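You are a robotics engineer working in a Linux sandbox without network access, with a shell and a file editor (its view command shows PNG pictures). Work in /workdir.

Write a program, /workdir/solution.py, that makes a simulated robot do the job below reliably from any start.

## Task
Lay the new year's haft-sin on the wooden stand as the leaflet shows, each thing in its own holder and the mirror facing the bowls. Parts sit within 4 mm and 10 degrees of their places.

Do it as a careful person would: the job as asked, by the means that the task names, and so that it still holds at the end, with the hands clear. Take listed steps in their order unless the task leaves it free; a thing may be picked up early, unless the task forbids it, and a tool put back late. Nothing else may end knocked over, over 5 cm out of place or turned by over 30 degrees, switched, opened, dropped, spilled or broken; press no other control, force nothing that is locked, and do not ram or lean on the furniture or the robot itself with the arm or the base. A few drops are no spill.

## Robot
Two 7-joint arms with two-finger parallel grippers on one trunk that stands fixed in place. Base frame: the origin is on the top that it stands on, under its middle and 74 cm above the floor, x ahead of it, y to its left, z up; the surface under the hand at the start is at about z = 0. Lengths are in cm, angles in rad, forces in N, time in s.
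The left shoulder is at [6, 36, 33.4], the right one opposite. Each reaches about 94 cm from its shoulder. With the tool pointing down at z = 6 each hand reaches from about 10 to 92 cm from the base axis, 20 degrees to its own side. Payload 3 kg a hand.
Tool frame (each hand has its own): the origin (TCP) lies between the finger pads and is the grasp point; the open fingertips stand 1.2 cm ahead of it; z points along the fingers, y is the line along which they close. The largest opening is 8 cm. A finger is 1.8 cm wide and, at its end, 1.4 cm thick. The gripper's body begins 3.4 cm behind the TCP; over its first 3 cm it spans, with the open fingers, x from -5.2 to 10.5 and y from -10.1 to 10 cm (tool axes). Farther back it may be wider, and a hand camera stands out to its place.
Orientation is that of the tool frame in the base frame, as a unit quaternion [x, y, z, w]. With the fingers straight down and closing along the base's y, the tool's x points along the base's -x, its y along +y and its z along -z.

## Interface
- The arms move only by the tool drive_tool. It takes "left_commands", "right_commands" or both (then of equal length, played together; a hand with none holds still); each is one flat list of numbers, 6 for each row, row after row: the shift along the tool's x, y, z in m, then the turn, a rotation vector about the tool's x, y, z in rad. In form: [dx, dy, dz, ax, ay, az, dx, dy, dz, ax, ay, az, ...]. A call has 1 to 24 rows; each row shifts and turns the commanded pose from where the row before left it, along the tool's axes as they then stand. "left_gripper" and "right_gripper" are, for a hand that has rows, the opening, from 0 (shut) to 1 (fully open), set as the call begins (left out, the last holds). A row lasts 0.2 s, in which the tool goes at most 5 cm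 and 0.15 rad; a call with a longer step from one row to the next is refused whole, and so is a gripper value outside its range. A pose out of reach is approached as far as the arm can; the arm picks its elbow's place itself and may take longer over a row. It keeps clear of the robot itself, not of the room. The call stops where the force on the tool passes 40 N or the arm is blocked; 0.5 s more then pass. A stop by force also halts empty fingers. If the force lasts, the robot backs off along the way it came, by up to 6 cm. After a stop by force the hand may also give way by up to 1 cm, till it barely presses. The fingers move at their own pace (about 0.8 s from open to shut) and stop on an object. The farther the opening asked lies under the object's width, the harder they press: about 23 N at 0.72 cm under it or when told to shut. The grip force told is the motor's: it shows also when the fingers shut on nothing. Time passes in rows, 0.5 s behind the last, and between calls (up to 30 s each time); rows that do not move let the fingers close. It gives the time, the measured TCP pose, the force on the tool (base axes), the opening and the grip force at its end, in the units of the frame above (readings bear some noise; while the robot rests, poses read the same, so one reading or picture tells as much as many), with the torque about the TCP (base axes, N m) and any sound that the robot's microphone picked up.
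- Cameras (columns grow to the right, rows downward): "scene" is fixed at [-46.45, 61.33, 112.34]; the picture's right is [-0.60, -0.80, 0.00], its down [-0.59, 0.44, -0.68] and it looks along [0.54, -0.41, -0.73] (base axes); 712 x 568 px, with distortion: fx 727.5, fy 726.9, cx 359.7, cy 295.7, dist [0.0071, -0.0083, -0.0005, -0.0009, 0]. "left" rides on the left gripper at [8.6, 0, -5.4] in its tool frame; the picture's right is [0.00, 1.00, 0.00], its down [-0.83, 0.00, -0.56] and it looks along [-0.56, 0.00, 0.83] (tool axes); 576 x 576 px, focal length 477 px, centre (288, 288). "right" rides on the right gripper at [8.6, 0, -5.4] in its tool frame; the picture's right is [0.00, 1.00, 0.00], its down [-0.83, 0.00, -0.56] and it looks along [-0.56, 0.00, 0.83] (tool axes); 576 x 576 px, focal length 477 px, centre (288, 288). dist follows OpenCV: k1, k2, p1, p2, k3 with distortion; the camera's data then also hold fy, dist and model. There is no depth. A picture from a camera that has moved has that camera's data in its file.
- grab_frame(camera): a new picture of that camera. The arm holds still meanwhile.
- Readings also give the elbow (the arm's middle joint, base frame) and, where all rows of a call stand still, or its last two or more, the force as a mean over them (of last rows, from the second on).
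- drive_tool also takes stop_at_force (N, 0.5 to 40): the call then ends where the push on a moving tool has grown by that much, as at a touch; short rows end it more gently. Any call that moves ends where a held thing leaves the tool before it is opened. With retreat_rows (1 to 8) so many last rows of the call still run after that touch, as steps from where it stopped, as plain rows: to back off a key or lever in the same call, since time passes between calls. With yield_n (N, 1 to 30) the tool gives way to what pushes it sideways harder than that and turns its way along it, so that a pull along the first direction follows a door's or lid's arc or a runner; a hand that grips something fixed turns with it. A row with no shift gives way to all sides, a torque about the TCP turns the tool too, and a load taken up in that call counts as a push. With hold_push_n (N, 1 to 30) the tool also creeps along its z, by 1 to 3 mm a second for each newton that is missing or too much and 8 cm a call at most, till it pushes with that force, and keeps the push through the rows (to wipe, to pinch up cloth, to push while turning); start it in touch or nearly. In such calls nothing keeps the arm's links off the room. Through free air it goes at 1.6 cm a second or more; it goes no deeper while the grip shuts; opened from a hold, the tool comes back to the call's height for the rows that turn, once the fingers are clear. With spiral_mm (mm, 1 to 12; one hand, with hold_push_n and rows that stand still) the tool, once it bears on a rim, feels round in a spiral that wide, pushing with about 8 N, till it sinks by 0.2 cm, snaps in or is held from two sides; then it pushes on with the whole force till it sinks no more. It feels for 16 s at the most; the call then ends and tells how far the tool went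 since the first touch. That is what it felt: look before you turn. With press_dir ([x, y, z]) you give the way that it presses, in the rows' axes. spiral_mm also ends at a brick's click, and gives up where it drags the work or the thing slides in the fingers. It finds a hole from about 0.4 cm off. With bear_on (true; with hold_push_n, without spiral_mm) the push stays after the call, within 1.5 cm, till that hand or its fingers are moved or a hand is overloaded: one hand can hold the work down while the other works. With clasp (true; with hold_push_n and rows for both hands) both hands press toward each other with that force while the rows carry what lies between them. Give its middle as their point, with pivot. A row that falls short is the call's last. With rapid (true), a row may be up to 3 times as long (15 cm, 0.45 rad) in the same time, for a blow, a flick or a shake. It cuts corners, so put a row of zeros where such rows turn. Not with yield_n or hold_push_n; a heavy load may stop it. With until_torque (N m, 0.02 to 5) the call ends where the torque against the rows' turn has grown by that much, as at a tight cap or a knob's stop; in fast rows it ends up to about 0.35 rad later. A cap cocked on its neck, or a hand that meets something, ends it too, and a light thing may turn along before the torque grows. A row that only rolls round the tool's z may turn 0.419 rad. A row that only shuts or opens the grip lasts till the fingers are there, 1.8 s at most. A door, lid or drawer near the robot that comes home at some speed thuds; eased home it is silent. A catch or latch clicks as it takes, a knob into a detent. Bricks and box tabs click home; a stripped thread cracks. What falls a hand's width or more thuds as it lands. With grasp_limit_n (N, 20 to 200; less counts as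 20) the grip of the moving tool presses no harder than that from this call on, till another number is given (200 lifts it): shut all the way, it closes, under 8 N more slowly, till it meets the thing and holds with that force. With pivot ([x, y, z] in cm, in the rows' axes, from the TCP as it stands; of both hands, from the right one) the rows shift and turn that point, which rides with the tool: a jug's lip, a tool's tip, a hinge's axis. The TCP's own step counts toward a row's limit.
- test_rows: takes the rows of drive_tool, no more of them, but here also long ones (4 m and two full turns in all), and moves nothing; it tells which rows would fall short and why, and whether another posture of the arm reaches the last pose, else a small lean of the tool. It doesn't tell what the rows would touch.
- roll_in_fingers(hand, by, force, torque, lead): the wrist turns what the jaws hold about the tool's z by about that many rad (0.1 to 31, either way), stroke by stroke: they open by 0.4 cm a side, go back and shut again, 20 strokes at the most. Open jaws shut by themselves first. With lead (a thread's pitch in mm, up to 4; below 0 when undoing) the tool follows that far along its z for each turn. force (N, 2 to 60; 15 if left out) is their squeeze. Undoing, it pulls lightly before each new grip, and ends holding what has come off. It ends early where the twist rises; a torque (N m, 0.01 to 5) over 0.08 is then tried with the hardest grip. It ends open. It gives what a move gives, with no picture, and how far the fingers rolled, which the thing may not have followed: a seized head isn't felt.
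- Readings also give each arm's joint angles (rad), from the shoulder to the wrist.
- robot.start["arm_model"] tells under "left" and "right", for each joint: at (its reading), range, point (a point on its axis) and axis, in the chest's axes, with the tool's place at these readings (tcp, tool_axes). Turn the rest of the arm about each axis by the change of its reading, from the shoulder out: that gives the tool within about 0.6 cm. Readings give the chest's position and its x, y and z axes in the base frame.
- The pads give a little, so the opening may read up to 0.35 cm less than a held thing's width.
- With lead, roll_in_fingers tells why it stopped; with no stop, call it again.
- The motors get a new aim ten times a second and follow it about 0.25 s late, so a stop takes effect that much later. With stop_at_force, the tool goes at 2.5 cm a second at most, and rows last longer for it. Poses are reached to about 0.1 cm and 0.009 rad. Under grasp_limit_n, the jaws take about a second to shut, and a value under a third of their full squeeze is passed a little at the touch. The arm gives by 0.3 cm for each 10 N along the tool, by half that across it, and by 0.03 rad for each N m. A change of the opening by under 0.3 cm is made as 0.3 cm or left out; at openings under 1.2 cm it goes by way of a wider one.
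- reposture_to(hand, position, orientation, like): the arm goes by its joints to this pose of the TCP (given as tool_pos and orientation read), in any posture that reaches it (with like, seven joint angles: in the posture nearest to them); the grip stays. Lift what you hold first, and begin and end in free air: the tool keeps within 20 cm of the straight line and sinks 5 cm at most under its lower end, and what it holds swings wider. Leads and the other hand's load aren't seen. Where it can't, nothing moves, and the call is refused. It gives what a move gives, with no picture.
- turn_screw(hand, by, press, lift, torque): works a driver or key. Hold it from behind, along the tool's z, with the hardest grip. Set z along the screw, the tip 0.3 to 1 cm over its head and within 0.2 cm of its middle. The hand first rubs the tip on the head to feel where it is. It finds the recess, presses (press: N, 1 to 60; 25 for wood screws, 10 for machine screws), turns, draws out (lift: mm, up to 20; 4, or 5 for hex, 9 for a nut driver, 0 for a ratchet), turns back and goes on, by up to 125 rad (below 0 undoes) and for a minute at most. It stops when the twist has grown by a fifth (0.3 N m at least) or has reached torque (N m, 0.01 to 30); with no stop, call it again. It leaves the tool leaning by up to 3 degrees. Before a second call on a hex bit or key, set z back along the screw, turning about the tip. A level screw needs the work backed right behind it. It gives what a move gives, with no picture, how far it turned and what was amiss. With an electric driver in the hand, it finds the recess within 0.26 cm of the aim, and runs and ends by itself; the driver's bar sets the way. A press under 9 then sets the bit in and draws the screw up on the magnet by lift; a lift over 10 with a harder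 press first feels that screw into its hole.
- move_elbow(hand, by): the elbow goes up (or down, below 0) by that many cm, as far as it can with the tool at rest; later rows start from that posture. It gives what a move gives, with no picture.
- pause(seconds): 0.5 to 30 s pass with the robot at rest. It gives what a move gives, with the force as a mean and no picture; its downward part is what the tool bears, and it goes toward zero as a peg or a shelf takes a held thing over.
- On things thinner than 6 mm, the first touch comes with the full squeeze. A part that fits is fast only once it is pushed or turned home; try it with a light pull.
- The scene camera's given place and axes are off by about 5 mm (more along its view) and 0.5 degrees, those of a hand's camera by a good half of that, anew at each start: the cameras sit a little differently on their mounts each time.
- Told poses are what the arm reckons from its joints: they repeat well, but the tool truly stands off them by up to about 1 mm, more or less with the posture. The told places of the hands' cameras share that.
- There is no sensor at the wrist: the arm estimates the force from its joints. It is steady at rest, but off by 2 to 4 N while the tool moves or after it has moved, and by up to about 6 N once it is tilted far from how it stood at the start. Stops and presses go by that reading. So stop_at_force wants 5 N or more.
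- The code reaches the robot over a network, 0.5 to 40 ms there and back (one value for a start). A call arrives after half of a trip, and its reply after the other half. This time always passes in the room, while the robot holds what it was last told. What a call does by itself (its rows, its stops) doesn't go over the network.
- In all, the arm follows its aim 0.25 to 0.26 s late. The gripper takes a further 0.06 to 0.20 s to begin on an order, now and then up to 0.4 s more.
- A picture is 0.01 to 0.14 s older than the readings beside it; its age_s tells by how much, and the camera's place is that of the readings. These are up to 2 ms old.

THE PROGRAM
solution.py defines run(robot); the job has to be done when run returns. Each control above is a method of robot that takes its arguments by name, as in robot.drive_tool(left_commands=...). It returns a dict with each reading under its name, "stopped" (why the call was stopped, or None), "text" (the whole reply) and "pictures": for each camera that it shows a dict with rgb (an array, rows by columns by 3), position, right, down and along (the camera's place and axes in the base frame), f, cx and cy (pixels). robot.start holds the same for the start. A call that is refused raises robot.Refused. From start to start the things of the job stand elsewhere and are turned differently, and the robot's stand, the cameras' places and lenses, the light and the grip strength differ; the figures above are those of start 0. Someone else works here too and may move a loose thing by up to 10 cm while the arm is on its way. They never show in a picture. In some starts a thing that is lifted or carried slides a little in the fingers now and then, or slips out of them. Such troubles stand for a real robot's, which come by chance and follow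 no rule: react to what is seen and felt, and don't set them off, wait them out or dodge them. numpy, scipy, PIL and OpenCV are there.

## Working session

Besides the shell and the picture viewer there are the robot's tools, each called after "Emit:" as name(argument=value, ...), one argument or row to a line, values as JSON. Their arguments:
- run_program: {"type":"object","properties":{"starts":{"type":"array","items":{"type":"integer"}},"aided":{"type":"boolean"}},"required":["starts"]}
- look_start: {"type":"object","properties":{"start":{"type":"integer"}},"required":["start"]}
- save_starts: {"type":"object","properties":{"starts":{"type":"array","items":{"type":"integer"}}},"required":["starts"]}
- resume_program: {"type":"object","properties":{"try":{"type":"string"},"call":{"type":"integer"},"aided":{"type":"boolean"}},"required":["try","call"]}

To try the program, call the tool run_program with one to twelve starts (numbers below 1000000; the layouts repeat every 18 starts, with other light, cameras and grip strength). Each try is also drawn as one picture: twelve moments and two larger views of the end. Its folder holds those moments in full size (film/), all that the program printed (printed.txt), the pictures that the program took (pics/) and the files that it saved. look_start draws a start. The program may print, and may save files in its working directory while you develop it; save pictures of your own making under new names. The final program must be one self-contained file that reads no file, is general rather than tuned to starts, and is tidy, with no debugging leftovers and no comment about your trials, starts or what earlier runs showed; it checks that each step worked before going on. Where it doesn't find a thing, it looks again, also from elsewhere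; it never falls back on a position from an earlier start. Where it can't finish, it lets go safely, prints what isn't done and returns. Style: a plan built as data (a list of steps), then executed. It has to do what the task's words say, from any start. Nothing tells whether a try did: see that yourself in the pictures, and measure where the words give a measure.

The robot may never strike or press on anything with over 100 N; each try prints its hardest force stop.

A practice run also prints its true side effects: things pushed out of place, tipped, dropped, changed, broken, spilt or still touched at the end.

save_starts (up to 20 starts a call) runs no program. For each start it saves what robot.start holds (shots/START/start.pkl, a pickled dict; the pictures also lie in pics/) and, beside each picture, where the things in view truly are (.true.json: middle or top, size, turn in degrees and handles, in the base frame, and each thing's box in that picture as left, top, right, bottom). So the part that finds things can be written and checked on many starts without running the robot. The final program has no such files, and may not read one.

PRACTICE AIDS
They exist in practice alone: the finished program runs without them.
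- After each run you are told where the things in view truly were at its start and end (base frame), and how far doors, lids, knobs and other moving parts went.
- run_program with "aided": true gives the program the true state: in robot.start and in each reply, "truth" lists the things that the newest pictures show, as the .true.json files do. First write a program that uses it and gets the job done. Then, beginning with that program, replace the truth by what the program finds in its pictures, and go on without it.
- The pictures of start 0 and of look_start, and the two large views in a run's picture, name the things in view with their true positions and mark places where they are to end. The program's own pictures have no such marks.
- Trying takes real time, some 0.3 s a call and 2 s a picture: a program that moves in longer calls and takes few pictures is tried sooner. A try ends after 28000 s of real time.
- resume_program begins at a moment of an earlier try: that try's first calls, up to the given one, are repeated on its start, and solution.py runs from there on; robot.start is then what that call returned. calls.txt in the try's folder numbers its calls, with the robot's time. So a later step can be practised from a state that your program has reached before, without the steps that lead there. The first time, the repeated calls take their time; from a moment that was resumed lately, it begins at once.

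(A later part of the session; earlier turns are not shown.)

```bash
cd /workdir/dev; cat p2_arm.py
```

```text
# ------------------------------------------------------------------------------ the arms

CAMERA_AT = np.array([8.6, 0.0, -5.45])
CAMERA_ALONG = np.array([-0.562, 0.0, 0.827])
HAND_BODY = np.vstack([
    grid([-1.9, 1.9], np.linspace(-10, 10, 15), [-3.5, -5.7, -8, -10.2]),
    grid([0], np.linspace(-10.1, 10.1, 15), [-3.4]), grid([0], [-10.1, 10.1], [-5.7, -8, -10.2]),
    grid([-5.2, -2.8], [-1.6, 0, 1.6], [-4.4, -6.3, -8.2]),
    *[grid([x], [-1.4, 1.4], [z]) for x, z in ((7.6, -6.3), (9.8, -4.8), (11.3, -7.1), (9.1, -8.6))],
    grid([4, 6], [0], [-7.6]), circle(4.4, -11, count=10), circle(4.4, -14.5, count=10),
    grid([-3, 3], [-9, -6, 6, 9], [-11, -14.5])])
HAND_HULL = np.vstack([grid([-1.9, 1.9], np.linspace(-10, 10, 5), [-3.5, -10.2]),
                       grid([-5.2, 11.3], [-1.6, 1.6], [-4.6, -8.4]), grid([0], [-5.4, 5.4], [1.2]),
                       grid([-3, 3], [-9, 9], [-14.5])])
LINK_RADII = np.array([6.5, 6.5, 6.2, 6.2, 6.2, 6.0, 6.0, 6.2, 6.0, 5.2, 3.5, 6.0, 5.5, 4.6, 5.0, 5.0])
FOREARM = slice(7, None)           # the balls of LINK_RADII that could meet the arm's own foot
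JOINT_MARGIN = 0.06
ARM_MARGIN = 1.6                   # by which the robot keeps its arms apart
PARKED = np.array([-1.5, 0, 0, 1.9, 0, 1.4, -0.75])    # joints of an idle arm, swung out to its side
RAISED = np.array([-0.45, 0, 2.0, 0, 1.6])             # middle joints that hold the hand high
OPEN = 8.0
OPEN_PAD = np.array([(-0.875, 0.02, -0.6), (-0.875, 0.02, 0.9), (0.875, 0.02, 0.9), (0.875, 0.96, 0.9),
                     (0.875, 0.96, -0.49), (-0.875, 0.86, -0.6)]) + (0, OPEN / 2, 0)
OPEN_PADS = Kind([OPEN_PAD, OPEN_PAD * (1, -1, 1)], [], {}, vivid=1.0)


def finger_points(gap):
    """Points round both fingers in the tool's frame at this opening."""
    cuts = [grid([-half, half], gap / 2 + np.array([inner, outer]), [z])
            for z, half, inner, outer in ((1.2, 0.9, 0, 1.35), (0.2, 0.9, 0, 1.5), (-0.8, 0.9, 0, 1.7),
                                          (-2.0, 1.05, 0.6, 2.5), (-3.2, 1.05, 0.6, 2.65))]
    one = np.vstack(cuts)
    return np.vstack([one, one * (1, -1, 1)])


def hand_points(gap):
    return np.vstack([HAND_BODY, finger_points(gap)])


class Chain:
    """Kinematics of one arm, for many postures at once."""

    def __init__(self, start, side):
        model = start["arm_model"][side]
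        axes, origin = np.array(start["chest axes"]).T, np.array(start["chest position"])
        self.zero, self.limits = np.array(model["at"]), np.array(model["range"])
        self.points = np.array(model["point"]) @ axes.T + origin
        self.axes = np.array(model["axis"]) @ axes.T
        self.axes /= np.linalg.norm(self.axes, axis=1, keepdims=True)
        self.cross = np.array([np.cross(np.eye(3), axis) for axis in self.axes])
        self.tool = pose(axes @ model["tcp"] + origin,
                         Rotation.from_matrix(axes @ np.array(model["tool_axes"]).T).as_rotvec())
        self.shoulder = self.points[0]
        foot = self.shoulder[:2]
        self.foot = [post(7.5, (0, 14), foot), post(6.2, (0, self.shoulder[2]), foot),
                     box(foot[0] + np.array([-16, 2]), foot[1] + np.array([-9.5, 9.5]), (0, 9))]

    def forward(self, q):
        """The tool's poses, and each joint's point and axis."""
        frame = np.tile(np.eye(4), (len(q), 1, 1))
        points, axes = np.empty((2, len(q), 7, 3))
        for i, (point, axis, cross) in enumerate(zip(self.points, self.axes, self.cross)):
            points[:, i] = frame[:, :3, :3] @ point + frame[:, :3, 3]
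            axes[:, i] = frame[:, :3, :3] @ axis
            angle = (q[:, i] - self.zero[i])[:, None, None]
            joint = np.tile(np.eye(4), (len(q), 1, 1))
            joint[:, :3, :3] += np.sin(angle) * cross + (1 - np.cos(angle)) * (cross @ cross)
            joint[:, :3, 3] = point - joint[:, :3, :3] @ point
            frame = frame @ joint
        return frame @ self.tool, points, axes

    def balls(self, q):
        """The tool's poses and the centres of the balls (LINK_RADII) that cover the links."""
        tool, points, axes = self.forward(q)
        shoulder, upper, elbow, wrist, last = (points[:, i] for i in (1, 2, 3, 5, 6))
        back = axes[:, 4] * np.sign((axes[:, 4] * (elbow - wrist)).sum(1, keepdims=True))
        side, ahead = -axes[:, 5] * np.sign(self.shoulder[1]), tool[:, :3, 2]
        centres = [shoulder + 7 * axes[:, 1], shoulder - 7 * axes[:, 1],
                   *[shoulder + part * (upper - shoulder) for part in (0.35, 0.55, 0.75)],
                   elbow + 5.5 * axes[:, 3], elbow - 5.5 * axes[:, 3],
                   wrist + 30 * back, wrist + 22 * back, wrist + 16 * back + 5 * side,
                   wrist + 9 * back + 9 * side, wrist + 7 * side, wrist,
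                   last - 5 * ahead, last - 10.7 * ahead, last - 14.5 * ahead]
        return tool, np.stack(centres, 1)

    def strain(self, q):
        """Grows steeply as joints near their limits, and mildly as the elbow swings out."""
        share = (q - self.limits.mean(1)) / (np.ptp(self.limits, axis=1) / 2)
        return (share ** 10).sum(-1) + 0.15 * q[..., 2] ** 2

    def step(self, q, target, relax=0.0):
        """One least step of the joints towards the targets; gives it and the miss before it."""
        tool, points, axes = self.forward(q)
        twist = Rotation.from_matrix(target[:, :3, :3] @ np.swapaxes(tool[:, :3, :3], 1, 2))
        miss = np.c_[(target[:, :3, 3] - tool[:, :3, 3]) / 40, twist.as_rotvec()]
        jacobian = np.concatenate([np.cross(axes, tool[:, None, :3, 3] - points) / 40, axes], 2)
        low, high = self.limits[:, 0] + JOINT_MARGIN, self.limits[:, 1] - JOINT_MARGIN
        share = (q - self.limits.mean(1)) / (np.ptp(self.limits, axis=1) / 2)
        wish = -relax * (3 * share ** 9 + 0.3 * q * np.eye(7)[2])
        free = np.ones_like(q)
        for _ in range(2):
            usable = jacobian * free[..., None]
            gram = np.swapaxes(usable, 1, 2) @ usable + 1e-3 * np.eye(6)
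            left = miss - (wish[:, None] @ usable)[:, 0]
            change = wish * free + (usable @ np.linalg.solve(gram, left[..., None]))[..., 0]
            free = free * np.where((q + change < low) | (q + change > high), 0.05, 1)
        change /= np.maximum(1, np.abs(change).max(1, keepdims=True) / 0.5)
        return np.clip(q + change, low, high), 40 * np.linalg.norm(miss, axis=1)

    def postures(self, targets):
        """Easy postures that reach the targets: their target's index, and their joints."""
        toward = targets[:, :2, 3] - self.shoulder[:2]
        swing = np.arctan2(toward[:, 1], toward[:, 0]) * self.axes[0, 2]
        seeds = np.array([(0, 0, 0, 2.2, roll, 1.0, twist)
                          for roll in (0, 1.5, -1.5) for twist in (-2.4, 0.8)])
        q = (seeds + swing[:, None, None] * np.eye(7)[0]).reshape(-1, 7)
        index = np.repeat(np.arange(len(targets)), len(seeds))
        for relax in [0.0] * 6 + [0.25] * 16 + [0.0] * 5:
            q, miss = self.step(q, targets[index], relax)
        kept = []
        for i in np.argsort(self.strain(q)):
            first = index[i] * len(seeds)
            twins = (k for k in kept if first <= k < first + len(seeds))
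            if miss[i] < 0.1 and all(np.abs(q[i] - q[k]).max() > 0.8 for k in twins):
                kept.append(i)
        return index[kept], q[kept]

    def follow(self, q, paths):
        """The joints along paths (n, steps, 4, 4) of the tool, and whether they keep to them."""
        along, kept = [], np.ones(len(q), bool)
        for targets in np.swapaxes(paths, 0, 1):
            before = q
            for _ in range(4):
                q, miss = self.step(q, targets)
            kept &= (miss < 0.3) & (np.abs(q - before).max(1) < 1.0)
            along.append(q)
        return np.stack(along, 1), kept

    def room(self, q, parts, solids, low=()):
        """How far the arm keeps from itself and the robot's other parts, and how far from solids.

        Only the links, not the hand, have to keep clear of what is low.
        """
        tool, centres = self.balls(q.reshape(-1, 7))
        hand = moved(tool, HAND_HULL)
        to_links = np.linalg.norm(hand[:, :, None] - centres[:, None, :5], axis=3) - LINK_RADII[:5]
        own = np.min([to_links.min((1, 2)), clearance(hand, self.foot, ARM_MARGIN),
                      clearance(centres[:, FOREARM], self.foot, LINK_RADII[FOREARM]),
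                      clearance(hand, parts), clearance(centres, parts, LINK_RADII)], 0)
        world = np.minimum(clearance(hand, solids), clearance(centres, [*solids, *low], LINK_RADII))
        return own.reshape(q.shape[:-1]), world.reshape(q.shape[:-1])

    def solids(self, q):
        """The whole arm in this posture, as something for the other arm to keep clear of."""
        tool, centres = self.balls(q[None])
        hand = box((-5.5, 11.5), (-10.2, 10.2), (-15, 1.2)).at(tool[0])
        parts = self.foot + [hand] + [ball(*one) for one in zip(centres[0], LINK_RADII)]
        return [replace(part, grown=part.grown + ARM_MARGIN) for part in parts]


class Arm:
    """One arm of the robot: its readings and its moves."""

    def __init__(self, robot, readings, side):
        self.robot, self.readings, self.side = robot, readings, side
        self.sign = 1 if side == "left" else -1
        self.chain = Chain(robot.start, side)
        self.camera_fix, self.white = np.eye(4), np.full(3, np.log(180), np.float32)
        self.camera_mount = np.linalg.inv(self.tool) @ camera_frame(robot.start["pictures"][side])
        self.stand = None          # the stand's frame as this arm reckons it

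    @property
    def tool(self):
        turn = Rotation.from_quat(self.readings[self.side + "_orientation"]).as_rotvec()
        return pose(self.readings[self.side + "_tool_pos"], turn)

    @property
    def joints(self):
        return np.array(self.readings[self.side + "_joint angles"])

    @property
    def gap(self):
        return self.readings[self.side + "_finger_gap"]

    def call(self, control, **arguments):
        try:
            reply = getattr(self.robot, control)(**arguments)
        except self.robot.Refused as refusal:
            raise Trouble(f"the {self.side} arm refused a move: {refusal}") from None
        self.readings.update(reply)
        return reply

    def rows(self, path, stride, swing):
        """Rows that take the tool through the poses, each no longer than stride and swing."""
        rows, at = [], self.tool
        for target, longest in zip(path, np.broadcast_to(stride, len(path))):
            shift, turn = target[:3, 3] - at[:3, 3], turn_between(at, target)
            count = int(max(np.linalg.norm(shift) / longest, np.linalg.norm(turn) / swing)) + 1
            for _ in range(count):
                rows.append([*(shift / count @ at[:3, :3] / 100), *(turn / count)])
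                at = shifted(at @ pose(turn=turn / count), shift / count)
        return np.array(rows)

    def drive(self, path, stride=4.0, swing=0.13, gap=None, **options):
        """Move the tool through the poses; gives the reason if the robot stopped on the way."""
        rows = self.rows(path, stride, swing)
        if gap is not None:
            options[self.side + "_gripper"] = min(gap / 8, 1.0)
        for part in np.array_split(rows, -(-len(rows) // 24)):
            reply = self.call("drive_tool", **{self.side + "_commands": part.ravel().tolist()}, **options)
            if reply["stopped"]:
                return reply["stopped"]
        return None

    def move(self, path, **options):
        """Move through free air; anything but arriving is trouble."""
        stopped = self.drive(path, **options)
        miss = np.linalg.norm(path[-1][:3, 3] - self.tool[:3, 3])
        if stopped or miss > 0.6:
            raise Trouble(f"the {self.side} hand did not arrive: {stopped or f'{miss:.1f} cm short'}")

    def can_follow(self, path):
        """Ask the robot whether its own joints would keep to the path."""
        rows = self.rows(path, stride=100, swing=2).ravel().tolist()
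        try:
            return "fall short" not in self.robot.test_rows(**{self.side + "_commands": rows})["text"]
        except self.robot.Refused:
            return False

    def set_gap(self, gap):
        self.call("drive_tool", **{self.side + "_commands": [0.0] * 6,
                                   self.side + "_gripper": float(np.clip(gap / 8, 0, 1))})

    def swing(self, postures):
        """Go by the joints through the postures, in legs that are nearly straight; tells whether it did."""
        postures = np.vstack([self.joints, postures])
        tools = self.chain.forward(postures)[0]

        def straight(first, last):
            return all(np.abs(values[first:last + 1] - np.linspace(values[first], values[last], last - first + 1)
                              ).max() < most for values, most in ((tools[:, :3, 3], 9.0), (postures, 0.1)))

        at = 0
        while at < len(postures) - 1:
            at = max(last for last in range(at + 1, len(postures)) if straight(at, last))
            turn = Rotation.from_matrix(tools[at, :3, :3]).as_quat()
            try:
                if self.call("reposture_to", hand=self.side, position=tools[at, :3, 3].tolist(),
                             orientation=turn.tolist(), like=postures[at].tolist())["stopped"]:
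                    return False
            except Trouble:
                return False
        return True


def joint_ways(start, end):
    """Postures along ways between two: straight, by a raised arm, and with shoulder or wrist raised first."""
    first, half, last = (np.r_[q[0], RAISED, q[6]] for q in (start, (start + end) / 2, end))
    leading = [np.isin(np.arange(7), joints) for joints in ([], [1], [4, 5], [1, 4, 5])]
    roundabout = [[np.where(out, first, start), first, last, np.where(back, last, end)]
                  for out, back in product(leading, leading)]
    return [np.vstack([np.linspace(a, b, int(np.abs(a - b).max() / 0.08) + 2)[1:]
                       for a, b in zip([start, *stops], [*stops, end]) if np.any(a != b)])
            for stops in [[], [half], [first], [last], *roundabout]]


def camera_frame(picture):
    out = pose(picture["position"])
    out[:3, :3] = np.array([picture["right"], picture["down"], picture["along"]]).T
    return out


def viewpoint(target, distance, yaw, lean):
    """The tool pose at which its camera looks at the target from this far."""
    tool = tool_pose([0, 0, 0, yaw, lean])
    return shifted(tool, np.array(target) - tool[:3, :3] @ (CAMERA_AT + distance * CAMERA_ALONG))
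```

```bash
cd /workdir/dev; cat p3_sight.py
```

```text
# ------------------------------------------------------------------------------ measuring in pictures

EDGE = 0.05                        # least step of the log brightness over a pixel that is an edge
OFFSET_STEP = 0.5                  # pixels between the samples across an outline
CELL, MAP_CORNER, MAP_CELLS = 0.5, (-15.0, -95.0), (210, 380)      # the map of the table
CHANCE = np.random.default_rng(0).uniform(-1, 1, (1500, 6)) * (np.arange(1500) > 0)[:, None]


class View:
    """One picture of a hand's camera."""

    def __init__(self, arm, picture):
        self.arm, self.told = arm, camera_frame(picture)
        self.tool = self.told @ np.linalg.inv(arm.camera_mount)
        self.focal, self.centre = picture["f"], np.array([picture["cx"], picture["cy"]]) - 0.5
        self.screens = np.split(moved(self.tool, finger_points(arm.gap)), 2)
        rgb = picture["rgb"].astype(np.float32)
        self.log = cv2.GaussianBlur(np.log(rgb + 20), (0, 0), 0.7)
        self.glare = rgb.min(2) > 235
        tint = np.log(cv2.GaussianBlur(rgb, (0, 0), 0.8) + 8)
        table = (np.ptp(tint, axis=2) < 0.4) & (rgb.max(2) < 250) & (rgb.min(2) > 60) & (self.mask() > 0)
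        if table.mean() > 0.1:
            arm.white = np.median(tint[table][::7], axis=0)
        red, green, blue = np.moveaxis(tint - arm.white, 2, 0)
        saturation, hue = cv2.cartToPolar(red - green, green - blue, angleInDegrees=True)
        self.brightness = (red + green + blue) / 3
        self.colours = {name: np.packbits((np.abs((hue - middle + 180) % 360 - 180) <= leeway)
                                          & (saturation >= dull) & (saturation <= vivid)
                                          & (self.brightness >= dark) & (self.brightness <= bright))
                        for name, (middle, leeway, (dull, vivid), (dark, bright)) in COLOURS.items()}
        lines = cv2.morphologyEx(self.brightness, cv2.MORPH_BLACKHAT, np.ones((7, 7))) > 0.2
        dark = (lines | (self.brightness < -0.55)).astype(np.uint8)
        self.colours["dark"] = np.packbits(cv2.dilate(dark, np.ones((3, 3))))

    @property
    def frame(self):
        return self.told @ self.arm.camera_fix

    def colour(self, name):
        """One where the picture has this colour, else zero."""
        bits = np.unpackbits(self.colours[name], count=self.glare.size)
        return bits.reshape(self.glare.shape).astype(np.float32)

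    def whole(self):
        """The mask that leaves out only the picture's border."""
        return np.pad(np.ones(np.array(self.glare.shape) - 4, np.float32), 2)

    def project(self, points, frame=None):
        frame = self.frame if frame is None else frame
        local = (points - frame[:3, 3]) @ frame[:3, :3]
        return local[..., :2] / np.maximum(local[..., 2:], 0.5) * self.focal + self.centre

    def depth(self, points):
        return (points - self.frame[:3, 3]) @ self.frame[:3, 2]

    def telling(self, colour):
        """Where the picture can tell this colour: glare looks pale, whatever lies under it."""
        return ~self.glare | (colour == "pale")

    def mask(self, shapes=()):
        """One where neither a hand nor these convex shapes are in the way, else zero."""
        mask = self.whole()
        for i, shape in enumerate([*self.screens, *shapes]):
            if self.depth(shape).max() > 1:
                hull = cv2.convexHull(self.project(shape).astype(np.int32))
                cv2.fillConvexPoly(mask, hull, 0)
                cv2.polylines(mask, [hull], True, 0, 15 if i < len(self.screens) else 3)
        return mask

    def mask_for(self, thing, things, heap=True):
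        """The mask that leaves out what stands between the camera and the thing."""
        def away(other):
            return np.linalg.norm(other.place[:2] - self.frame[:2, 3]) - 0.5 * other.kind.hull[:, 2].max()
        nearer = [other for other in things if other is not thing and not other.kind.floor
                  and (thing.kind.floor or away(other) < away(thing))]
        return self.mask([moved(other.frame, other.kind.hull) for other in nearer if other.kind.grip]
                         + [moved(thing.frame, shape) for shape in thing.kind.heap if heap])

    def shows(self, thing, things=()):
        """The share of the thing that is in the picture and not behind something."""
        mask = self.mask_for(thing, things, heap=False)
        return sample(mask, self.project(moved(thing.frame, thing.kind.hull))).mean()

    def laid_flat(self, image, z):
        """The image as it falls on the cells of the table's map, at height z."""
        lens = np.array([[self.focal, 0, self.centre[0]], [0, self.focal, self.centre[1]], [0, 0, 1]])
        cells = np.c_[(0, CELL, 0), (CELL, 0, 0), (*MAP_CORNER, z) - self.frame[:3, 3]]
        flat = cv2.warpPerspective(image, lens @ self.frame[:3, :3].T @ cells, MAP_CELLS[::-1],
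                                   flags=cv2.INTER_LINEAR | cv2.WARP_INVERSE_MAP)
        return flat * float(z < self.frame[2, 3] - 2)

    def outline(self, frame, shapes, spacing=4):
        """Points of the shapes, in their own frame, along their outlines; and the normals there."""
        points, normals = [], []
        for shape in shapes:
            pixels = self.project(moved(frame, shape))
            order = cv2.convexHull(pixels.astype(np.float32), returnPoints=False)[:, 0]
            sides = pixels[np.roll(order, -1)] - pixels[order]
            lengths = np.linalg.norm(sides, axis=1)
            ends = np.cumsum(lengths)
            at = np.linspace(0, ends[-1], int(np.clip(ends[-1] / spacing, 12, 400)), endpoint=False)
            side = np.searchsorted(ends, at, "right")
            rest = ((ends[side] - at) / lengths[side])[:, None]
            points.append(shape[order][side] * rest + shape[np.roll(order, -1)][side] * (1 - rest))
            normals.append(sides[side, ::-1] * (1, -1) / lengths[side, None])
        return np.vstack(points), np.vstack(normals)

    def facing(self, frame, points, normals):
        """How squarely a thing's surface, for one frame or a stack of them, faces the camera there."""
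        eye = (self.frame[:3, 3] - frame[..., None, :3, 3]) @ frame[..., :3, :3]
        return (unit(eye - points) * normals).sum(-1)

    def contours(self, frame, kind):
        """The outlines of a kind of thing, with what the camera sees of its tenon and its bands."""
        ahead = [shape for shape in kind.outlines if self.depth(moved(frame, shape)).min() > 1]
        parts = [self.outline(frame, ahead or kind.outlines)]
        if kind.tenon and (frame[2, 3] > STAND_TOP + 2 or lies(frame)):
            points, normals = self.outline(frame, kind.tenon, spacing=2)
            apart = self.project(moved(frame, points))[:, None] - self.project(moved(frame, parts[0][0]))
            shown = (apart * parts[0][1]).sum(2).max(1) > 2
            parts.append((points[shown], normals[shown]))
        for radius, z, slope in kind.bands:
            points, normals = self.outline(frame, [circle(radius, z)])
            outward = np.cos(slope * DEG) * points * (1, 1, 0) / radius + np.sin(slope * DEG) * UP
            shown = self.facing(frame, points, outward) > 0.2
            parts.append((points[shown], normals[shown]))
        return [np.vstack(part) for part in zip(*parts)]

    def edges(self, pixels, normals, reach, mask, vivid):
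        """The strength of edges across an outline, up to reach pixels to either side."""
        offsets = np.arange(-reach - OFFSET_STEP, reach + 1.5 * OFFSET_STEP, OFFSET_STEP)
        spots = pixels[:, None] + offsets[:, None] * normals[:, None]
        along = normals[:, None, ::-1] * (1, -1)
        shades = sample(self.log, np.array([spots - along, spots, spots + along]))
        shades = vivid * shades + (vivid ** -0.5 - vivid) * shades.mean(-1, keepdims=True)
        before, after, shades = shades[0], shades[2], shades.mean(0)
        across = np.linalg.norm(shades[:, 2:] - shades[:, :-2], axis=2)
        strength = np.maximum(across - np.linalg.norm(after - before, axis=2)[:, 1:-1] / 2, 0)
        return np.where(sample(mask, spots[:, 1:-1]) > 0.99, strength, np.nan)


def sample(image, pixels):
    """The image at these places; zero outside it."""
    flat = pixels.reshape(-1, 2).astype(np.float32)
    table = np.pad(flat, ((0, -len(flat) % 1024), (0, 0))).reshape(-1, 1024, 2)
    values = cv2.remap(image, table, None, cv2.INTER_LINEAR).reshape(-1, *image.shape[2:])
    return values[:len(flat)].reshape(pixels.shape[:-1] + image.shape[2:])


def nearest_edges(strength, reach):
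    """For each row of strengths the offset of the edge that it most likely means, or nan."""
    offsets = np.linspace(-reach, reach, strength.shape[1])[1:-1]
    low, mid, high = strength[:, :-2], strength[:, 1:-1], strength[:, 2:]
    worth = np.where((mid >= low) & (mid > high) & (mid > EDGE), mid, 0)
    best = np.argmax(worth * np.exp(-(offsets / reach) ** 2), 1)
    low, mid, high, worth = (part[np.arange(len(best)), best] for part in (low, mid, high, worth))
    fine = OFFSET_STEP / 2 * (low - high) / np.minimum(low - 2 * mid + high, -1e-6)
    return np.where(worth > 0, offsets[best] + fine, np.nan)


@dataclass
class Fit:
    frame: np.ndarray
    agreed: float                  # share of the outline in view that lies on an edge
    seen: float                    # share of the outline that is in view


def nudged(frame, pivot, change):
    """The frame shifted and turned about a pivot pose, in that pose's axes."""
    return pivot @ pose(change[:3], change[3:6]) @ np.linalg.inv(pivot) @ frame


def fit_outline(views, masks, kind, frame, spread, pivot=None, camera_spread=None):
    """Move a frame till the outlines of this kind of thing lie on the edges in the views.

    spread tells how far it may be off along and about the axes of the pivot; with
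    camera_spread the place of the views' camera on its hand is corrected too.
    """
    pivot = frame if pivot is None else pivot
    arm, first_fix = views[0].arm, views[0].arm.camera_fix
    scale = np.r_[spread, np.zeros(6) if camera_spread is None else camera_spread]
    loose = np.flatnonzero(scale)

    def placed(values):
        change = np.zeros(12)
        change[loose] = values * scale[loose]
        return nudged(frame, pivot, change), pose(change[6:9], change[9:])

    def linearised(values, reach):
        """Edge strengths across all outlines, and how each value shifts the outlines."""
        steps = np.vstack([0 * values, 0.01 * np.eye(len(values))])
        frames, fixes = zip(*[placed(values + step) for step in steps])
        parts = [(view, mask, kind, frames) for view, mask in zip(views, masks)]
        if camera_spread is not None:
            parts += [(view, view.whole(), OPEN_PADS, [view.tool] * len(steps)) for view in views]
        strengths, slopes = [], []
        for view, mask, shown, places in parts:
            points, normals = view.contours(places[0], shown)
            pixels = np.array([view.project(moved(at, points), view.frame @ fix)
                               for at, fix in zip(places, fixes)])
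            strengths.append(view.edges(pixels[0], normals, reach, mask, shown.vivid))
            slopes.append(((pixels[1:] - pixels[0]) * normals).sum(2).T / 0.01)
        return np.vstack(strengths), np.vstack(slopes)

    values = np.zeros(len(loose))
    for width in (1.5, 0.5, 0.2) if camera_spread is None else ():
        slopes = linearised(values, 1)[1]
        reach = int(np.clip(width * np.percentile(np.abs(slopes).sum(1), 80), 2, 60))
        strength = np.minimum(np.nan_to_num(linearised(values, reach)[0], nan=EDGE / 2), 3 * EDGE)
        strength = cv2.GaussianBlur(strength, (0, 1), 0.5 + reach / 12)
        every = -(-len(slopes) // 300)
        trials = width * CHANCE[:, :len(values)]
        columns = np.rint((trials @ slopes[::every].T + reach) / OFFSET_STEP).astype(int)
        worth = strength[np.arange(0, len(slopes), every), np.clip(columns, 0, strength.shape[1] - 1)]
        values = values + trials[np.argmax(worth.mean(1) * (1 - 0.02 * np.square(values + trials).sum(1)))]
    for reach in (2, 2, 2) if camera_spread is None else (10, 8, 6, 4, 3, 2, 2, 2):
        strength, slopes = linearised(values, reach)
        offsets = nearest_edges(strength, reach)
        found = ~np.isnan(offsets)
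        step = np.zeros(len(values))
        for _ in range(4):
            weight = 0.5 / (1 + np.square((offsets[found] - slopes[found] @ step) / (reach / 4)))
            weighted = slopes[found].T * weight
            step = np.linalg.solve(weighted @ slopes[found] + np.eye(len(values)),
                                   weighted @ offsets[found] - values)
        values = values + step
    frame, fix = placed(values)
    arm.camera_fix = first_fix @ fix
    in_view = ~np.isnan(strength).any(1)
    on_edge = np.abs(offsets - slopes @ step)[in_view] < 1.0
    return Fit(frame, on_edge.sum() / max(in_view.sum(), 20), in_view.mean())


def calibrate(views, stand):
    """Set the camera of these views right by the open pads and the stand; gives the stand's fit."""
    shifts = []
    for view in views:
        pads = fit_outline([view], [view.whole()], OPEN_PADS, view.tool, (0.35, 0.35, 0.35, 0, 0, 0))
        shifts.append((view.tool[:3, 3] - pads.frame[:3, 3]) @ view.frame[:3, :3])
    views[0].arm.camera_fix = views[0].arm.camera_fix @ pose(np.median(shifts, 0))
    masks, spread = [view.mask() for view in views], (1, 1, 0, 0, 0, 2 * DEG)
    rough = fit_outline(views, masks, stand.kind, stand.frame, spread)
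    return fit_outline(views, masks, stand.kind, rough.frame, spread,
                       camera_spread=(0.3, 0.3, 0.3, 0.01, 0.01, 0.01))
```

```bash
cd /workdir/dev; cat p4_find.py
```

```text
# ------------------------------------------------------------------------------ finding things

HINT, FOUND, SURE = 0.2, 0.4, 0.55     # a sighting's quality: worth a closer look, enough, in no doubt


def likely_frames(views, masks, kind, count):
    """The places on the table where the kind's colours match best."""
    shares = {}
    for colour, points in kind.marks.items():
        for z in np.unique(points[:, 2]):
            hits = 0
            for view, mask in zip(views, masks):
                known = mask * view.telling(colour)
                hits = hits + view.laid_flat(np.dstack([view.colour(colour) * known, known]), z)
            shares[colour, z] = (hits[..., 0] + 0.03) / (hits[..., 1] + 0.1)
    headings = [0.0] if kind.round else np.arange(-180, 180, 5) * DEG
    scores = np.ones((len(headings), *MAP_CELLS), np.float32)
    for score, yaw in zip(scores, headings):
        for colour, points in kind.marks.items():
            cells = np.rint(moved(pose(turn=(0, 0, yaw)), points)[:, :2] / CELL).astype(int)
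            share = sum(np.roll(shares[colour, z], -cell, (0, 1)) for cell, z in zip(cells, points[:, 2]))
            score *= (share / len(points)) ** (1 / len(kind.marks))
    best = scores.max(0)
    standing_out = cv2.GaussianBlur(best, (0, 0), 1) - 0.6 * cv2.GaussianBlur(best, (0, 0), 4 / CELL)
    frames = []
    for _ in range(count):
        row, column = np.unravel_index(np.argmax(standing_out), MAP_CELLS)
        if standing_out[row, column] < 0.15:
            break
        place = (MAP_CORNER[0] + row * CELL, MAP_CORNER[1] + column * CELL, 0)
        frames.append(pose(place, (0, 0, headings[np.argmax(scores[:, row, column])])))
        cv2.circle(standing_out, (int(column), int(row)), int(3 / CELL), 0, -1)
    return frames


def resemblance(views, masks, kind, frames):
    """For each frame, how well the skin lies on its colours and those end with it; 0.5 if it is hidden."""
    hits, total = 0, 1e-3
    for view, mask in zip(views, masks):
        for colour, (points, normals) in kind.skin.items():
            patches = cv2.morphologyEx(view.colour(colour), cv2.MORPH_CLOSE, np.ones((5, 5)))
            facing = view.facing(frames, points, normals)
            for places, counted, sign in (points, facing > 0.2, 1), (points + 0.5 * normals, abs(facing) < 0.2, -1):
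                votes = sample((patches - 0.5) * mask, view.project(moved(frames, places)))
                hits, total = hits + sign * (votes * counted).sum(-1), total + counted.sum(-1)
    return 0.5 + hits / total


def likeness(view, thing):
    """How well the thing's marks bear it out, or its skin if it is seen from the side: 0 to 1."""
    kind, shares = thing.kind, []
    if kind.skin and (lies(thing.frame) or view.frame[2, 3] < thing.middle[2] + 10):
        return min(1.0, 1.4 * resemblance([view], [view.mask()], kind, thing.frame))
    for colour, points in kind.marks.items():
        pixels = view.project(moved(thing.frame, points))
        known = sample(view.mask() * view.telling(colour), pixels) > 0.99
        if known.mean() < 0.3:
            return 0.0
        shares.append(min(1.0, 1.2 * sample(view.colour(colour), pixels)[known].mean()))
    rough = np.abs(np.diff(sample(view.brightness, pixels)[known])).mean()
    unlike = max(0.0, kind.rough[0] - rough, rough - kind.rough[1])
    return np.prod(shares) ** (1 / len(shares)) / (1 + (unlike / 0.04) ** 2)


def measured(views, thing, things, spread, pivot=None):
    """The thing as its outline in the views places it."""
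    masks = [view.mask_for(thing, things) for view in views]
    fit = fit_outline(views, masks, thing.kind, thing.frame, spread, pivot)
    seen = replace(thing, frame=fit.frame, agreed=fit.agreed)
    seen.quality = (max(likeness(view, seen) for view in views)
                    * min(1.0, fit.agreed / thing.kind.crisp) * min(1.0, fit.seen / 0.35))
    return seen


def remeasured(views, thing, things, across):
    """The thing where it rests, if it is no farther than this from where it was thought to be."""
    if lies(thing.frame):
        return measured(views, thing, things, (across, across, 0, 0, 0.03, 0.1), axial(thing))
    swaying = {"mirror": (0, 0.07, 0.05), "candle": (0.02, 0.02, 0)}.get(thing.name, (0, 0, 0))
    return measured(views, thing, things, (across, across, 0, *swaying))


def axial(thing):
    """A level frame in the middle of a thing, with x the way that it is tilted."""
    return pose(thing.middle, azimuth(thing.frame) * UP)


def contained(view, thing):
    """One if the thing's colour ends at its outline, down to zero if it goes on all round."""
    if not thing.kind.round or len(thing.kind.marks) > 1:
        return 1.0
    points, normals = view.outline(thing.frame, [thing.kind.hull])
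    outside = view.project(moved(thing.frame, points)) + 3 * normals
    return np.clip(1.1 - 2 * sample(view.colour(*thing.kind.marks), outside).mean(), 0, 1)


def stem_direction(views, apple):
    """The way from an apple's middle to the thin dark line of its stem, and how clearly that shows."""
    ways = directions(4000)
    darkness, count = 0, 0.5
    for view in views:
        size = 2 * int(0.3 * view.focal / view.depth(apple.middle)) + 1
        lines = cv2.morphologyEx(view.log[..., 0], cv2.MORPH_BLACKHAT, np.ones((size, size))) * view.mask()
        along = sample(lines, view.project(apple.middle + np.linspace(2.2, 2.8, 5)[:, None, None] * ways))
        facing = ways @ unit(view.frame[:3, 3] - apple.middle) > 0.1
        darkness, count = darkness + facing * np.sqrt(along).mean(0), count + facing
    return ways[np.argmax(darkness / count)], np.max(darkness / count)


def shows_back(views, mirror):
    """Whether the mirror's dark back shows where its glass should be."""
    points = moved(mirror.frame, grid([0], np.linspace(-3, 3, 5), [5, 7, 9, 11]))
    return sum((sample(view.colour("plum") * view.mask(), view.project(points)).mean() > 0.7)
               * unit(points.mean(0) - view.frame[:3, 3]) @ mirror.frame[:3, 0] for view in views) > 0.25


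def faced(views, thing):
    """The thing's frame, turned where its outline can't tell: by a mirror's back or an apple's stem."""
    if thing.name == "mirror" and shows_back(views, thing):
        return thing.frame @ pose(turn=np.pi * UP)
    if thing.name == "apple":
        way, clearness = stem_direction(views, thing)
        turn = turn_onto(thing.frame[:3, 2], way if clearness > 0.27 else np.array([0.01, 0, -1]))
        if np.linalg.norm(turn) > 11 * DEG:
            return nudged(thing.frame, pose(thing.middle), np.r_[0, 0, 0, turn])
    return thing.frame


def grounded(frame, things):
    """The frame, lifted onto what is there to stand on."""
    floors = [thing.kind.floor for thing in things
              if thing.solids()[0].distance(np.array([*frame[:2, 3], 0.3])) < 0]
    return shifted(frame, max(floors, default=0.0) * UP)


def hiding(views, things):
    """Masks for the views that leave out these things."""
    return [view.mask([moved(thing.frame, thing.kind.hull) for thing in things]) for view in views]


def sightings(views, name, things):
    """Upright things of this kind that the views may show."""
    kind = KINDS[name]
    deceiving = [thing for thing in things if thing.name in ("leaflet", "mirror") and kind.round]
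    found = []
    frames = likely_frames(views, hiding(views, deceiving), kind, kind.count + 3 + 5 * (name == "garlic"))
    if name == "stand":
        frames += [frame @ pose(turn=np.pi * UP) for frame in frames[:1]]
    for frame in frames:
        guess = Thing(name, grounded(frame, things) if kind.grip else frame)
        if name == "mirror":
            guess.frame = guess.frame @ pose(turn=np.pi * UP * (frame[0, 0] < 0))
            guess.frame = faced(views, guess)
        spread = (1, 1, 0, 0, 0, 0) if kind.round else (1.2, 1.2, 0, 0, 0, 4 * DEG)
        for view in sorted(views, key=lambda view: -likeness(view, guess))[:3]:
            if likeness(view, guess):
                seen = measured([view], guess, things, spread)
                seen.quality *= contained(view, seen) * view.shows(seen) ** 2 if kind.grip else 1
                found.append(seen)
    return found


def find(views, names, things, least=FOUND):
    """The best sightings of these kinds, no two in the same place nor in one that is taken."""
    found = []
    seen = [thing for name in names if views for thing in sightings(views, name, things)]
    for thing in sorted(seen, key=lambda thing: -thing.quality):
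        rivals = [other for other in things + found if (other.kind.grip > 0) == (thing.kind.grip > 0)]
        if (thing.quality > least and sum(other.name == thing.name for other in rivals) < thing.kind.count
                and all(np.linalg.norm((other.place - thing.place)[:2]) > 3 for other in rivals)):
            found.append(thing)
    return found


def glimpses(views, name, things):
    """Poses, turned every way, that lay the skin of a thing of this kind on its colours in the views."""
    kind, found = KINDS[name], []
    if not kind.skin or not views:
        return find(views, [name], things)
    masks = hiding(views, [thing for thing in things if not thing.kind.floor])
    blob = replace(kind, marks={next(iter(kind.skin)): disc(1.5, 2.5)})
    middles = [spot[:3, 3] + 2.5 * UP for spot in likely_frames(views, masks, blob, 2)]
    upright = sorted(likely_frames(views, masks, kind, 8), key=lambda spot: -resemblance(views, masks, kind, spot))
    middles += [spot[:3, 3] + kind.middle + UP for spot in upright[:2]]
    for i, middle in enumerate(middles):
        if any(np.linalg.norm(middle - other) < 2.5 for other in middles[:i]):
            continue
        frames = np.array([pose(middle, turn_onto(UP, way)) @ pose(-kind.middle) for way in directions(60)])
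        for size, chances in zip(np.geomspace(2, 0.2, 12), np.split(CHANCE[:240], 12)):
            steps = [pose(kind.middle + chance[:3], (0.02 if kind.stout else 0.3) * chance[3:]) @ pose(-kind.middle)
                     for chance in size * np.vstack([CHANCE[0], chances])]
            trials = frames[:, None] @ np.array(steps)
            scores = resemblance(views, masks, kind, trials)
            frames = trials[np.arange(len(frames)), scores.argmax(1)]
        found += [Thing(name, frame, score) for frame, score in zip(frames, scores.max(1))]
    found.sort(key=lambda thing: -thing.quality)
    return [thing for thing in found if thing.quality > max(0.58, found[0].quality - 0.15)]


def find_anyhow(views, name, things):
    """The best sighting of a thing of this kind, upright or fallen, in several views; or None."""
    def refined(guess, size):
        return measured(views, guess, things, size * np.repeat([0.2, 0.08], 3), axial(guess))

    def worth(seen):
        agreed = np.mean([measured([view], seen, things, (0.1, 0.1, 0.1, 0, 0, 0)).agreed for view in views])
        colours = resemblance(views, masks, seen.kind, seen.frame) if seen.kind.skin else 0.0
        return agreed + colours + 0.3 * min(0.0, 0.1 + moved(seen.frame, seen.kind.hull)[:, 2].min())

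    masks = hiding(views, [thing for thing in things if not thing.kind.floor])
    rough = sorted((refined(guess, 2.5) for guess in glimpses(views, name, things)), key=lambda seen: seen.agreed)
    found = [refined(refined(guess, 2.0), 1.0) for guess in rough[-10:]]
    found += [remeasured(views, guess, things, 0.4) for guess in find(views, [name], things)]
    best = max((seen for seen in found if seen.quality > FOUND), key=worth, default=None)
    if not best:
        return None
    best.frame = faced(views, best)
    best = refined(best, 0.5)
    if not lies(best.frame):
        upright = replace(best, frame=pose(best.place, heading(best.frame) * UP))
        upright = measured(views, upright, things, (0.3, 0.3, 0.3, 0, 0, 0))
        best = upright if upright.agreed > best.agreed - 0.1 else best
    floor = grounded(shifted(best.frame, -best.place[2] * UP), things)
    if not lies(floor) and abs(floor[2, 3] - best.place[2]) < 0.45:
        best.frame = floor
    return best
```

```bash
cd /workdir/dev; cat p5_route.py
```

```text
# ------------------------------------------------------------------------------ planning a transfer

TRAVEL_HEIGHT = 30.0               # of the empty hand, over everything on the table
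ENTRY = 6.0                        # the last stretch to a grasp goes along the fingers
PLAY, TIGHT_PLAY = 1.5, 0.9        # how much wider than a thing the jaws open: upright, fallen
HAND_ROOM, LINK_ROOM, CARRY_ROOM = 0.35, 1.0, 1.8      # the least clearances
CARRY_HEIGHT = 6.0                 # the least for a load, so that it passes over a stray bowl
CARRY_STEPS = 10
LEAN_COST = 4.0                    # for each rad of lean
ALL_YAWS = np.arange(-180, 180, 4) * DEG
TIGHT_ROOM = 0.12                  # the hand's least clearance at a fallen thing
RIGHTING_LEANS = np.arange(-76, 45, 5) * DEG           # at which a fallen thing may be taken up
TABLE_LEANS = (-56 * DEG, 36 * DEG)                    # between which it may be set on the table


@dataclass
class Hold:
    """One way to have a thing in the fingers."""
    cost: float
    yaws: tuple                    # those that the hand may have at the thing, and at its goal
    leans: tuple                   # likewise; a change stands a fallen thing up
    grip: float                    # the height on the thing at which the jaws take it
    gap: float                     # their opening before and after
    lift: float = 0.0              # how far the TCP stays over that point
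    room: float = HAND_ROOM

    def tool(self, thing, yaw):
        """The tool's pose at the thing, with the jaws square to a mirror or a fallen candle."""
        if not thing.kind.stout and (lies(thing.frame) or not thing.kind.round):
            square = azimuth(thing.frame) if thing.kind.round else heading(thing.frame) + np.pi / 2
            yaw += wrapped(2 * (square - yaw)) / 2
        point = thing.place + self.grip * thing.frame[:3, 2] + self.lift * UP
        return backed(tool_pose([*point, yaw, self.leans[0]]), thing.kind.short)

    def held(self, thing, tool):
        """The thing's frame in the tool's, once the jaws have centred it and set it square."""
        held = np.linalg.inv(tool) @ thing.frame
        grip = held[:3, 3] + self.grip * held[:3, 2]
        held = pose(turn=turn_onto(held[:3, 2], held[:3, 2] * (1, 0, 1))) @ held
        return shifted(held, grip * (1, 0, 1) - held[:3, 3] - self.grip * held[:3, 2])


@dataclass
class Route:
    """How one arm takes a thing from where it stands to its goal."""
    arm: Arm
    hold: Hold
    joints: np.ndarray             # the posture over the thing
    carry: np.ndarray              # stances from over the thing to over the goal
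    release: np.ndarray            # the tool's pose at the goal
    path: np.ndarray               # all the tool's poses, from over the thing to clear of the goal
    cost: float


def backed(tool, by):
    return shifted(tool, -by * tool[..., :3, 2])


def at_height(tool, z):
    return shifted(tool, np.multiply.outer(z - tool[..., 2, 3], UP))


def way_out(tool):
    """Poses (..., n, 4, 4) that take an open hand from a grasp to the travel height."""
    entry = backed(tool, ENTRY)
    heights = np.linspace(entry[..., 2, 3], TRAVEL_HEIGHT, 4)
    return np.stack([backed(tool, ENTRY / 2), *[at_height(entry, z) for z in heights]], -3)


def skyline(solids):
    """For each cell of the table's map, the height that keeps clear of the solids."""
    rows, columns = (corner + CELL * np.arange(count) for corner, count in zip(MAP_CORNER, MAP_CELLS))
    heights = np.full(MAP_CELLS, CARRY_HEIGHT)
    for solid in solids:
        centre, size = solid.frame[:3, 3], np.linalg.norm(solid.span) + solid.grown + CARRY_ROOM
        near = np.ix_(np.abs(rows - centre[0]) < size, np.abs(columns - centre[1]) < size)
        top = centre[2] + np.abs(solid.frame[2, :3]) @ solid.span + solid.grown
        if 0 < top and 2 * centre[2] - top < TRAVEL_HEIGHT:
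            over = solid.distance(grid(rows[near[0]], columns[near[1]], centre[2:])) < CARRY_ROOM
            heights[near] = np.maximum(heights[near], (top + CARRY_ROOM) * over.reshape(heights[near].shape))
    return heights


def carries(arm, starts, ends, load, heights):
    """The lowest level ways between stances, round the arm's foot or nearer to it."""
    foot = complex(*arm.chain.shoulder[:2])
    first, last = (stances[:, 0] + 1j * stances[:, 1] - foot for stances in (starts, ends))
    part = np.linspace(0, 1, 3 * CARRY_STEPS + 1)[:, None]
    straight = first + part * (last - first)
    arc = (abs(first) + part * (abs(last) - abs(first))) * np.exp(
        1j * (np.angle(first) + part * (np.angle(last) - np.angle(first))))
    ways = []
    for bulge in (arc, straight, straight * (1 - part * (1 - part))):
        way = np.swapaxes(starts + part[..., None] * (ends - starts), 0, 1)
        way[..., 0], way[..., 1], way[..., 2] = (bulge.T + foot).real, (bulge.T + foot).imag, 0
        points = moved(tool_pose(way), load)
        cells = np.clip(np.rint((points[..., :2] - MAP_CORNER) / CELL).astype(int), 0, np.array(MAP_CELLS) - 1)
        needed = (heights[cells[..., 0], cells[..., 1]] - points[..., 2]).max((1, 2))
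        way[..., 2] = np.maximum(needed, np.maximum(starts[:, 2], ends[:, 2]) + 3)[:, None]
        ways.append(way[:, ::3])
    ways = np.array(ways)
    return ways[np.argmin(ways[:, :, 0, 2] + np.arange(3)[:, None], 0), np.arange(len(starts))]


def squeeze(room, least, ample):
    """What it costs to have only this much room: nothing if it is ample, endless under the least."""
    return np.where(room < least, np.inf, 3 * np.clip((ample - room) / (ample - least), 0, 1) ** 2)


def crowding(own, world):
    """What an arm's tight room costs; the robot guards its own parts, so there it may be tried."""
    return squeeze(own, -1.0, 5) + 6 * np.maximum(0, LINK_ROOM - own) + squeeze(world, LINK_ROOM, 5)


def hand_room(tools, gap, solids):
    """The room that the open hand has at these poses and on its way to them."""
    return np.min([clearance(moved(backed(tools, by), hand_points(gap)), solids)
                   for by in np.linspace(0, ENTRY, 3)], 0)


def roomy_stances(hold, end, point, anchor, solids):
    """Stances at one end of a route that put the tool's anchor at a point, and what their tightness costs.

    The best yaw of each sector is kept; right at the robot's trunk, where few will do, all are.
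    """
    stances = np.array([(0, 0, 0, yaw, hold.leans[end]) for yaw in hold.yaws[end]])
    stances[:, :3] = point - tool_pose(stances)[:, :3, :3] @ anchor
    room = hand_room(tool_pose(stances), hold.gap, solids)
    sectors = np.array_split(np.arange(len(stances)), min(18 if point[0] > 10 else 90, len(stances)))
    best = [sector[np.argmax(room[sector])] for sector in sectors if room[sector].max() > hold.room]
    return stances[best], squeeze(room[best], hold.room, 1.6)


def footholds(arm, tools, solids):
    """Postures that reach these poses and can rise from them: the pose's index, the joints on the way up, the cost."""
    index, q = arm.chain.postures(tools)
    rising, rises = arm.chain.follow(q, way_out(tools[index]))
    rising = np.concatenate([q[:, None], rising], 1)
    costs = (2 * arm.chain.strain(rising) + crowding(*arm.chain.room(rising, *solids))).max(1, initial=0)
    good = rises & (costs < np.inf)
    return index[good], rising[good], costs[good]


def routes_with(arm, hold, picks, places, load, solids, heights):
    """The routes that one arm has between roomy stances."""
    ends = []
    for stances, tightness in (picks, places):
        index, rising, costs = footholds(arm, tool_pose(stances), solids)
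        if not len(index):
            return []
        ends.append((stances[index], rising, costs + tightness[index]))
    (picks, pick_q, pick_cost), (places, place_q, place_cost) = ends
    costs = hold.cost + pick_cost[:, None] + place_cost + 0.3 * np.abs(pick_q[:, None, 0] - place_q[:, 0]).sum(2)
    order = np.argsort(costs, None)
    for batch in range(0, min(len(order), 240), 40):
        i, j = np.tile(np.unravel_index(order[batch:batch + 40], costs.shape), 2)
        starts, ends = picks[i], places[j]
        turn = wrapped(ends[:, 3] - starts[:, 3])
        ends[:, 3] = starts[:, 3] + turn - 2 * np.pi * np.sign(turn) * (np.arange(len(i)) >= len(i) / 2)
        carry = carries(arm, starts, ends, load, heights)
        grasp, release = tool_pose(starts)[:, None], tool_pose(ends)[:, None]
        onward = np.concatenate([tool_pose(carry), release, way_out(release[:, 0])], 1)
        q, arrives = arm.chain.follow(pick_q[i, 0], onward)
        good = np.flatnonzero(arrives & (carry[:, 0, 2] < TRAVEL_HEIGHT + 5))
        totals = (costs[i, j][good] + 0.15 * carry[good, 0, 2] + 2 * arm.chain.strain(q[good]).max(1)
                  + crowding(*arm.chain.room(q[good], *solids)).max(1))
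        path = np.concatenate([way_out(grasp[:, 0])[:, -4::-1], grasp, onward[:, :-3], onward[:, -1:]], 1)
        found = [Route(arm, hold, pick_q[i[k], -1], carry[k], release[k, 0], path[k], total)
                 for k, total in zip(good, totals) if total < np.inf]
        if found:
            return found
    return []


def lean_cost(lean):
    return LEAN_COST * (abs(lean) + max(lean, 0))


def upright_holds(thing, goal):
    """The ways to hold a thing that stands."""
    kind = thing.kind
    sides = [(ALL_YAWS, ALL_YAWS)] if kind.round else [
        [[heading(frame) + half] for frame in (thing.frame, goal)] for half in (np.pi / 2, -np.pi / 2)]
    return [Hold(lean_cost((lean - kind.leans[0]) * DEG), yaws, (lean * DEG,) * 2, kind.grip, kind.width + PLAY)
            for lean in kind.leans for yaws in sides]


def fallen_holds(thing, goal, solids):
    """The ways to hold a fallen thing and to turn it as its goal is; on the table, as near as may be."""
    kind, axis, found = thing.kind, thing.frame[:3, 2], []
    for yaw in azimuth(thing.frame) + np.arange(0, 360, 12 if kind.stout else 180) * DEG:
        along, across = pose(turn=-yaw * UP)[:2, :3] @ axis
        turn = np.arctan2(along, axis[2]) - np.sign(along) * tilt(goal)
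        yaws = [yaw], [azimuth(goal) + np.pi * (along < 0)] if lies(goal) else ALL_YAWS
        for lean, grip in product(RIGHTING_LEANS, kind.grips) if abs(across) < 0.22 else ():
            wanted = wrapped(lean + turn)
            last = np.clip(wanted, *TABLE_LEANS) if on_table(goal) else wanted
            askew = abs(wanted - last)
            cost = (lean_cost(lean) + lean_cost(last)) / 2 + 8 * abs(across) + 12 * askew + 5 * (askew > 10 * DEG)
            hold = Hold(cost, yaws, (lean, last), grip, kind.width + TIGHT_PLAY, room=TIGHT_ROOM)
            lifts = np.arange(0, 0.8, 0.1)
            tools = shifted(np.tile(hold.tool(thing, yaw), (len(lifts), 1, 1)), lifts[:, None] * UP)
            room = hand_room(tools, hold.gap, solids)
            fits = ((room > TIGHT_ROOM) & (kind.short + lifts * np.cos(lean) < 0.9)
                    & (clearance(moved(tools, HAND_BODY), thing.solids()) > 0))
            if fits.any() and -95 * DEG < last < 60 * DEG:
                best = np.argmin(np.where(fits, 2 * lifts + squeeze(room, TIGHT_ROOM, 0.5), np.inf))
                found.append(replace(hold, cost=cost + 2 * lifts[best], lift=lifts[best]))
    return found


def on_table(goal):
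    return goal[2, 3] < 1.2


def toppled(thing):
    """Whether a stout thing lies so far over that it has to be stood on the table first."""
    return thing.kind.stout and tilt(thing.frame) > 35 * DEG


def plan_routes(arms, thing, goal, things):
    """The ways to bring the thing to the goal, the best first."""
    kind, routes, served = thing.kind, [], 0
    low = [TABLE] + [solid for other in things if other is not thing for solid in other.solids()]
    standing = WALL + MAST + low
    if clearance(moved(goal, kind.hull), [solid for other in things if other.kind.grip and other is not thing
                                          for solid in other.solids()]) < 0:
        return []
    heights = skyline(standing + [replace(solid, grown=-1.5) for arm in arms for solid in arm.chain.foot])
    solids = {arm: (MAST + idle.chain.solids(PARKED), WALL, low) for arm, idle in zip(arms, arms[::-1])}
    if lies(thing.frame):
        holds = fallen_holds(thing, goal, standing)
        tools = np.array([hold.tool(thing, hold.yaws[0][0]) for hold in holds]).reshape(-1, 4, 4)
        holds = [holds[i] for i in {i for arm in arms for i in footholds(arm, tools, solids[arm])[0]}]
    else:
        thing = replace(thing, frame=pose(thing.place, heading(thing.frame) * UP))
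        holds = upright_holds(thing, goal)
    for hold in sorted(holds, key=lambda hold: hold.cost):
        if served == 8 or any(route.cost < 5 + hold.cost for route in routes):
            break
        grasp = hold.tool(thing, hold.yaws[0][0])
        held, release = hold.held(thing, grasp), tool_pose([0, 0, 0, 0, hold.leans[1]])
        under = np.r_[(release @ held)[:2, 3], moved(release @ held, kind.hull)[:, 2].min()]
        picks = roomy_stances(hold, 0, thing.place, (thing.place - grasp[:3, 3]) @ grasp[:3, :3], standing)
        places = roomy_stances(hold, 1, goal[:3, 3] * (1, 1, not on_table(goal)), under @ release[:3, :3], standing)
        load = np.vstack([hand_points(kind.width)[::2], *[solid.at(held).filling() for solid in kind.solids]])
        found = [route for arm in arms if len(picks[0]) and len(places[0])
                 for route in routes_with(arm, hold, picks, places, load, solids[arm], heights)]
        routes, served = routes + found, served + bool(found)
    return sorted(routes, key=lambda route: route.cost)


def varied(routes, count=6):
    """The best routes of which no two are alike."""
    chosen = []
    for route in routes:
        if all(route.arm is not other.arm or np.abs(route.joints - other.joints).max() > 0.6
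               or abs(route.carry[-1, 3] - other.carry[-1, 3]) > 0.8 for other in chosen):
            chosen.append(route)
    return chosen[:count]


def free_spots(arms, thing, things):
    """Poses for the thing on the table with room all round, those handy for both arms first."""
    spots = grid(np.arange(12, 64, 3), np.arange(-57, 58, 3), [0])
    solids = WALL + MAST + [solid for arm in arms for solid in arm.chain.foot]
    solids += [solid for other in things if other is not thing for solid in other.solids()]
    room = clearance(spots[:, None] + 1.5 * UP, solids, enough=12.0)
    reach = np.array([np.linalg.norm(spots[:, :2] - arm.chain.shoulder[:2], axis=1) for arm in arms])
    chosen = []
    for i in np.argsort(np.square((reach - 48) / 12).sum(0) - room):
        if room[i] > 5 and all(np.linalg.norm(spots[i] - spot) > 9 for spot in [thing.place, *chosen]):
            chosen.append(spots[i])
    if thing.kind.stout:
        return [pose(spot) for spot in chosen[:8]]
    flat = pose(thing.kind.width / 2 * UP, (0, np.pi / 2, 0)) @ pose(-thing.kind.middle)
    return [pose(spot, turn * DEG * UP) @ flat for spot in chosen[:4] for turn in range(0, 360, 60)]


def detours(arms, thing, goal, things):
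    """Moves, of the thing or of one in its way, that bring it nearer to a route to the goal."""
    def can_go_on(thing, things):
        goals = free_spots(arms, thing, things)[:2] if toppled(thing) else [goal]
        return any(plan_routes(arms, thing, one, things) for one in goals)

    def remoteness(other):
        apart = min(np.linalg.norm(other.middle - place) for place in (thing.middle, goal[:3, 3]))
        return apart + 15 * bool(other.holder)

    movers = [other for other in things if other.kind.stout or other.kind.grip and lies(other.frame)]
    for mover in sorted(movers, key=remoteness)[:5]:
        without, misses = [other for other in things if other is not mover], 0
        for spot in free_spots(arms, mover, things) if mover is thing or can_go_on(thing, without) else ():
            after = replace(mover, frame=spot)
            if misses < 4 and (mover is thing and toppled(thing)
                               or can_go_on(after if mover is thing else thing, [*without, after])):
                if plan_routes(arms, mover, spot, things):
                    yield mover, spot
                misses += 1
```

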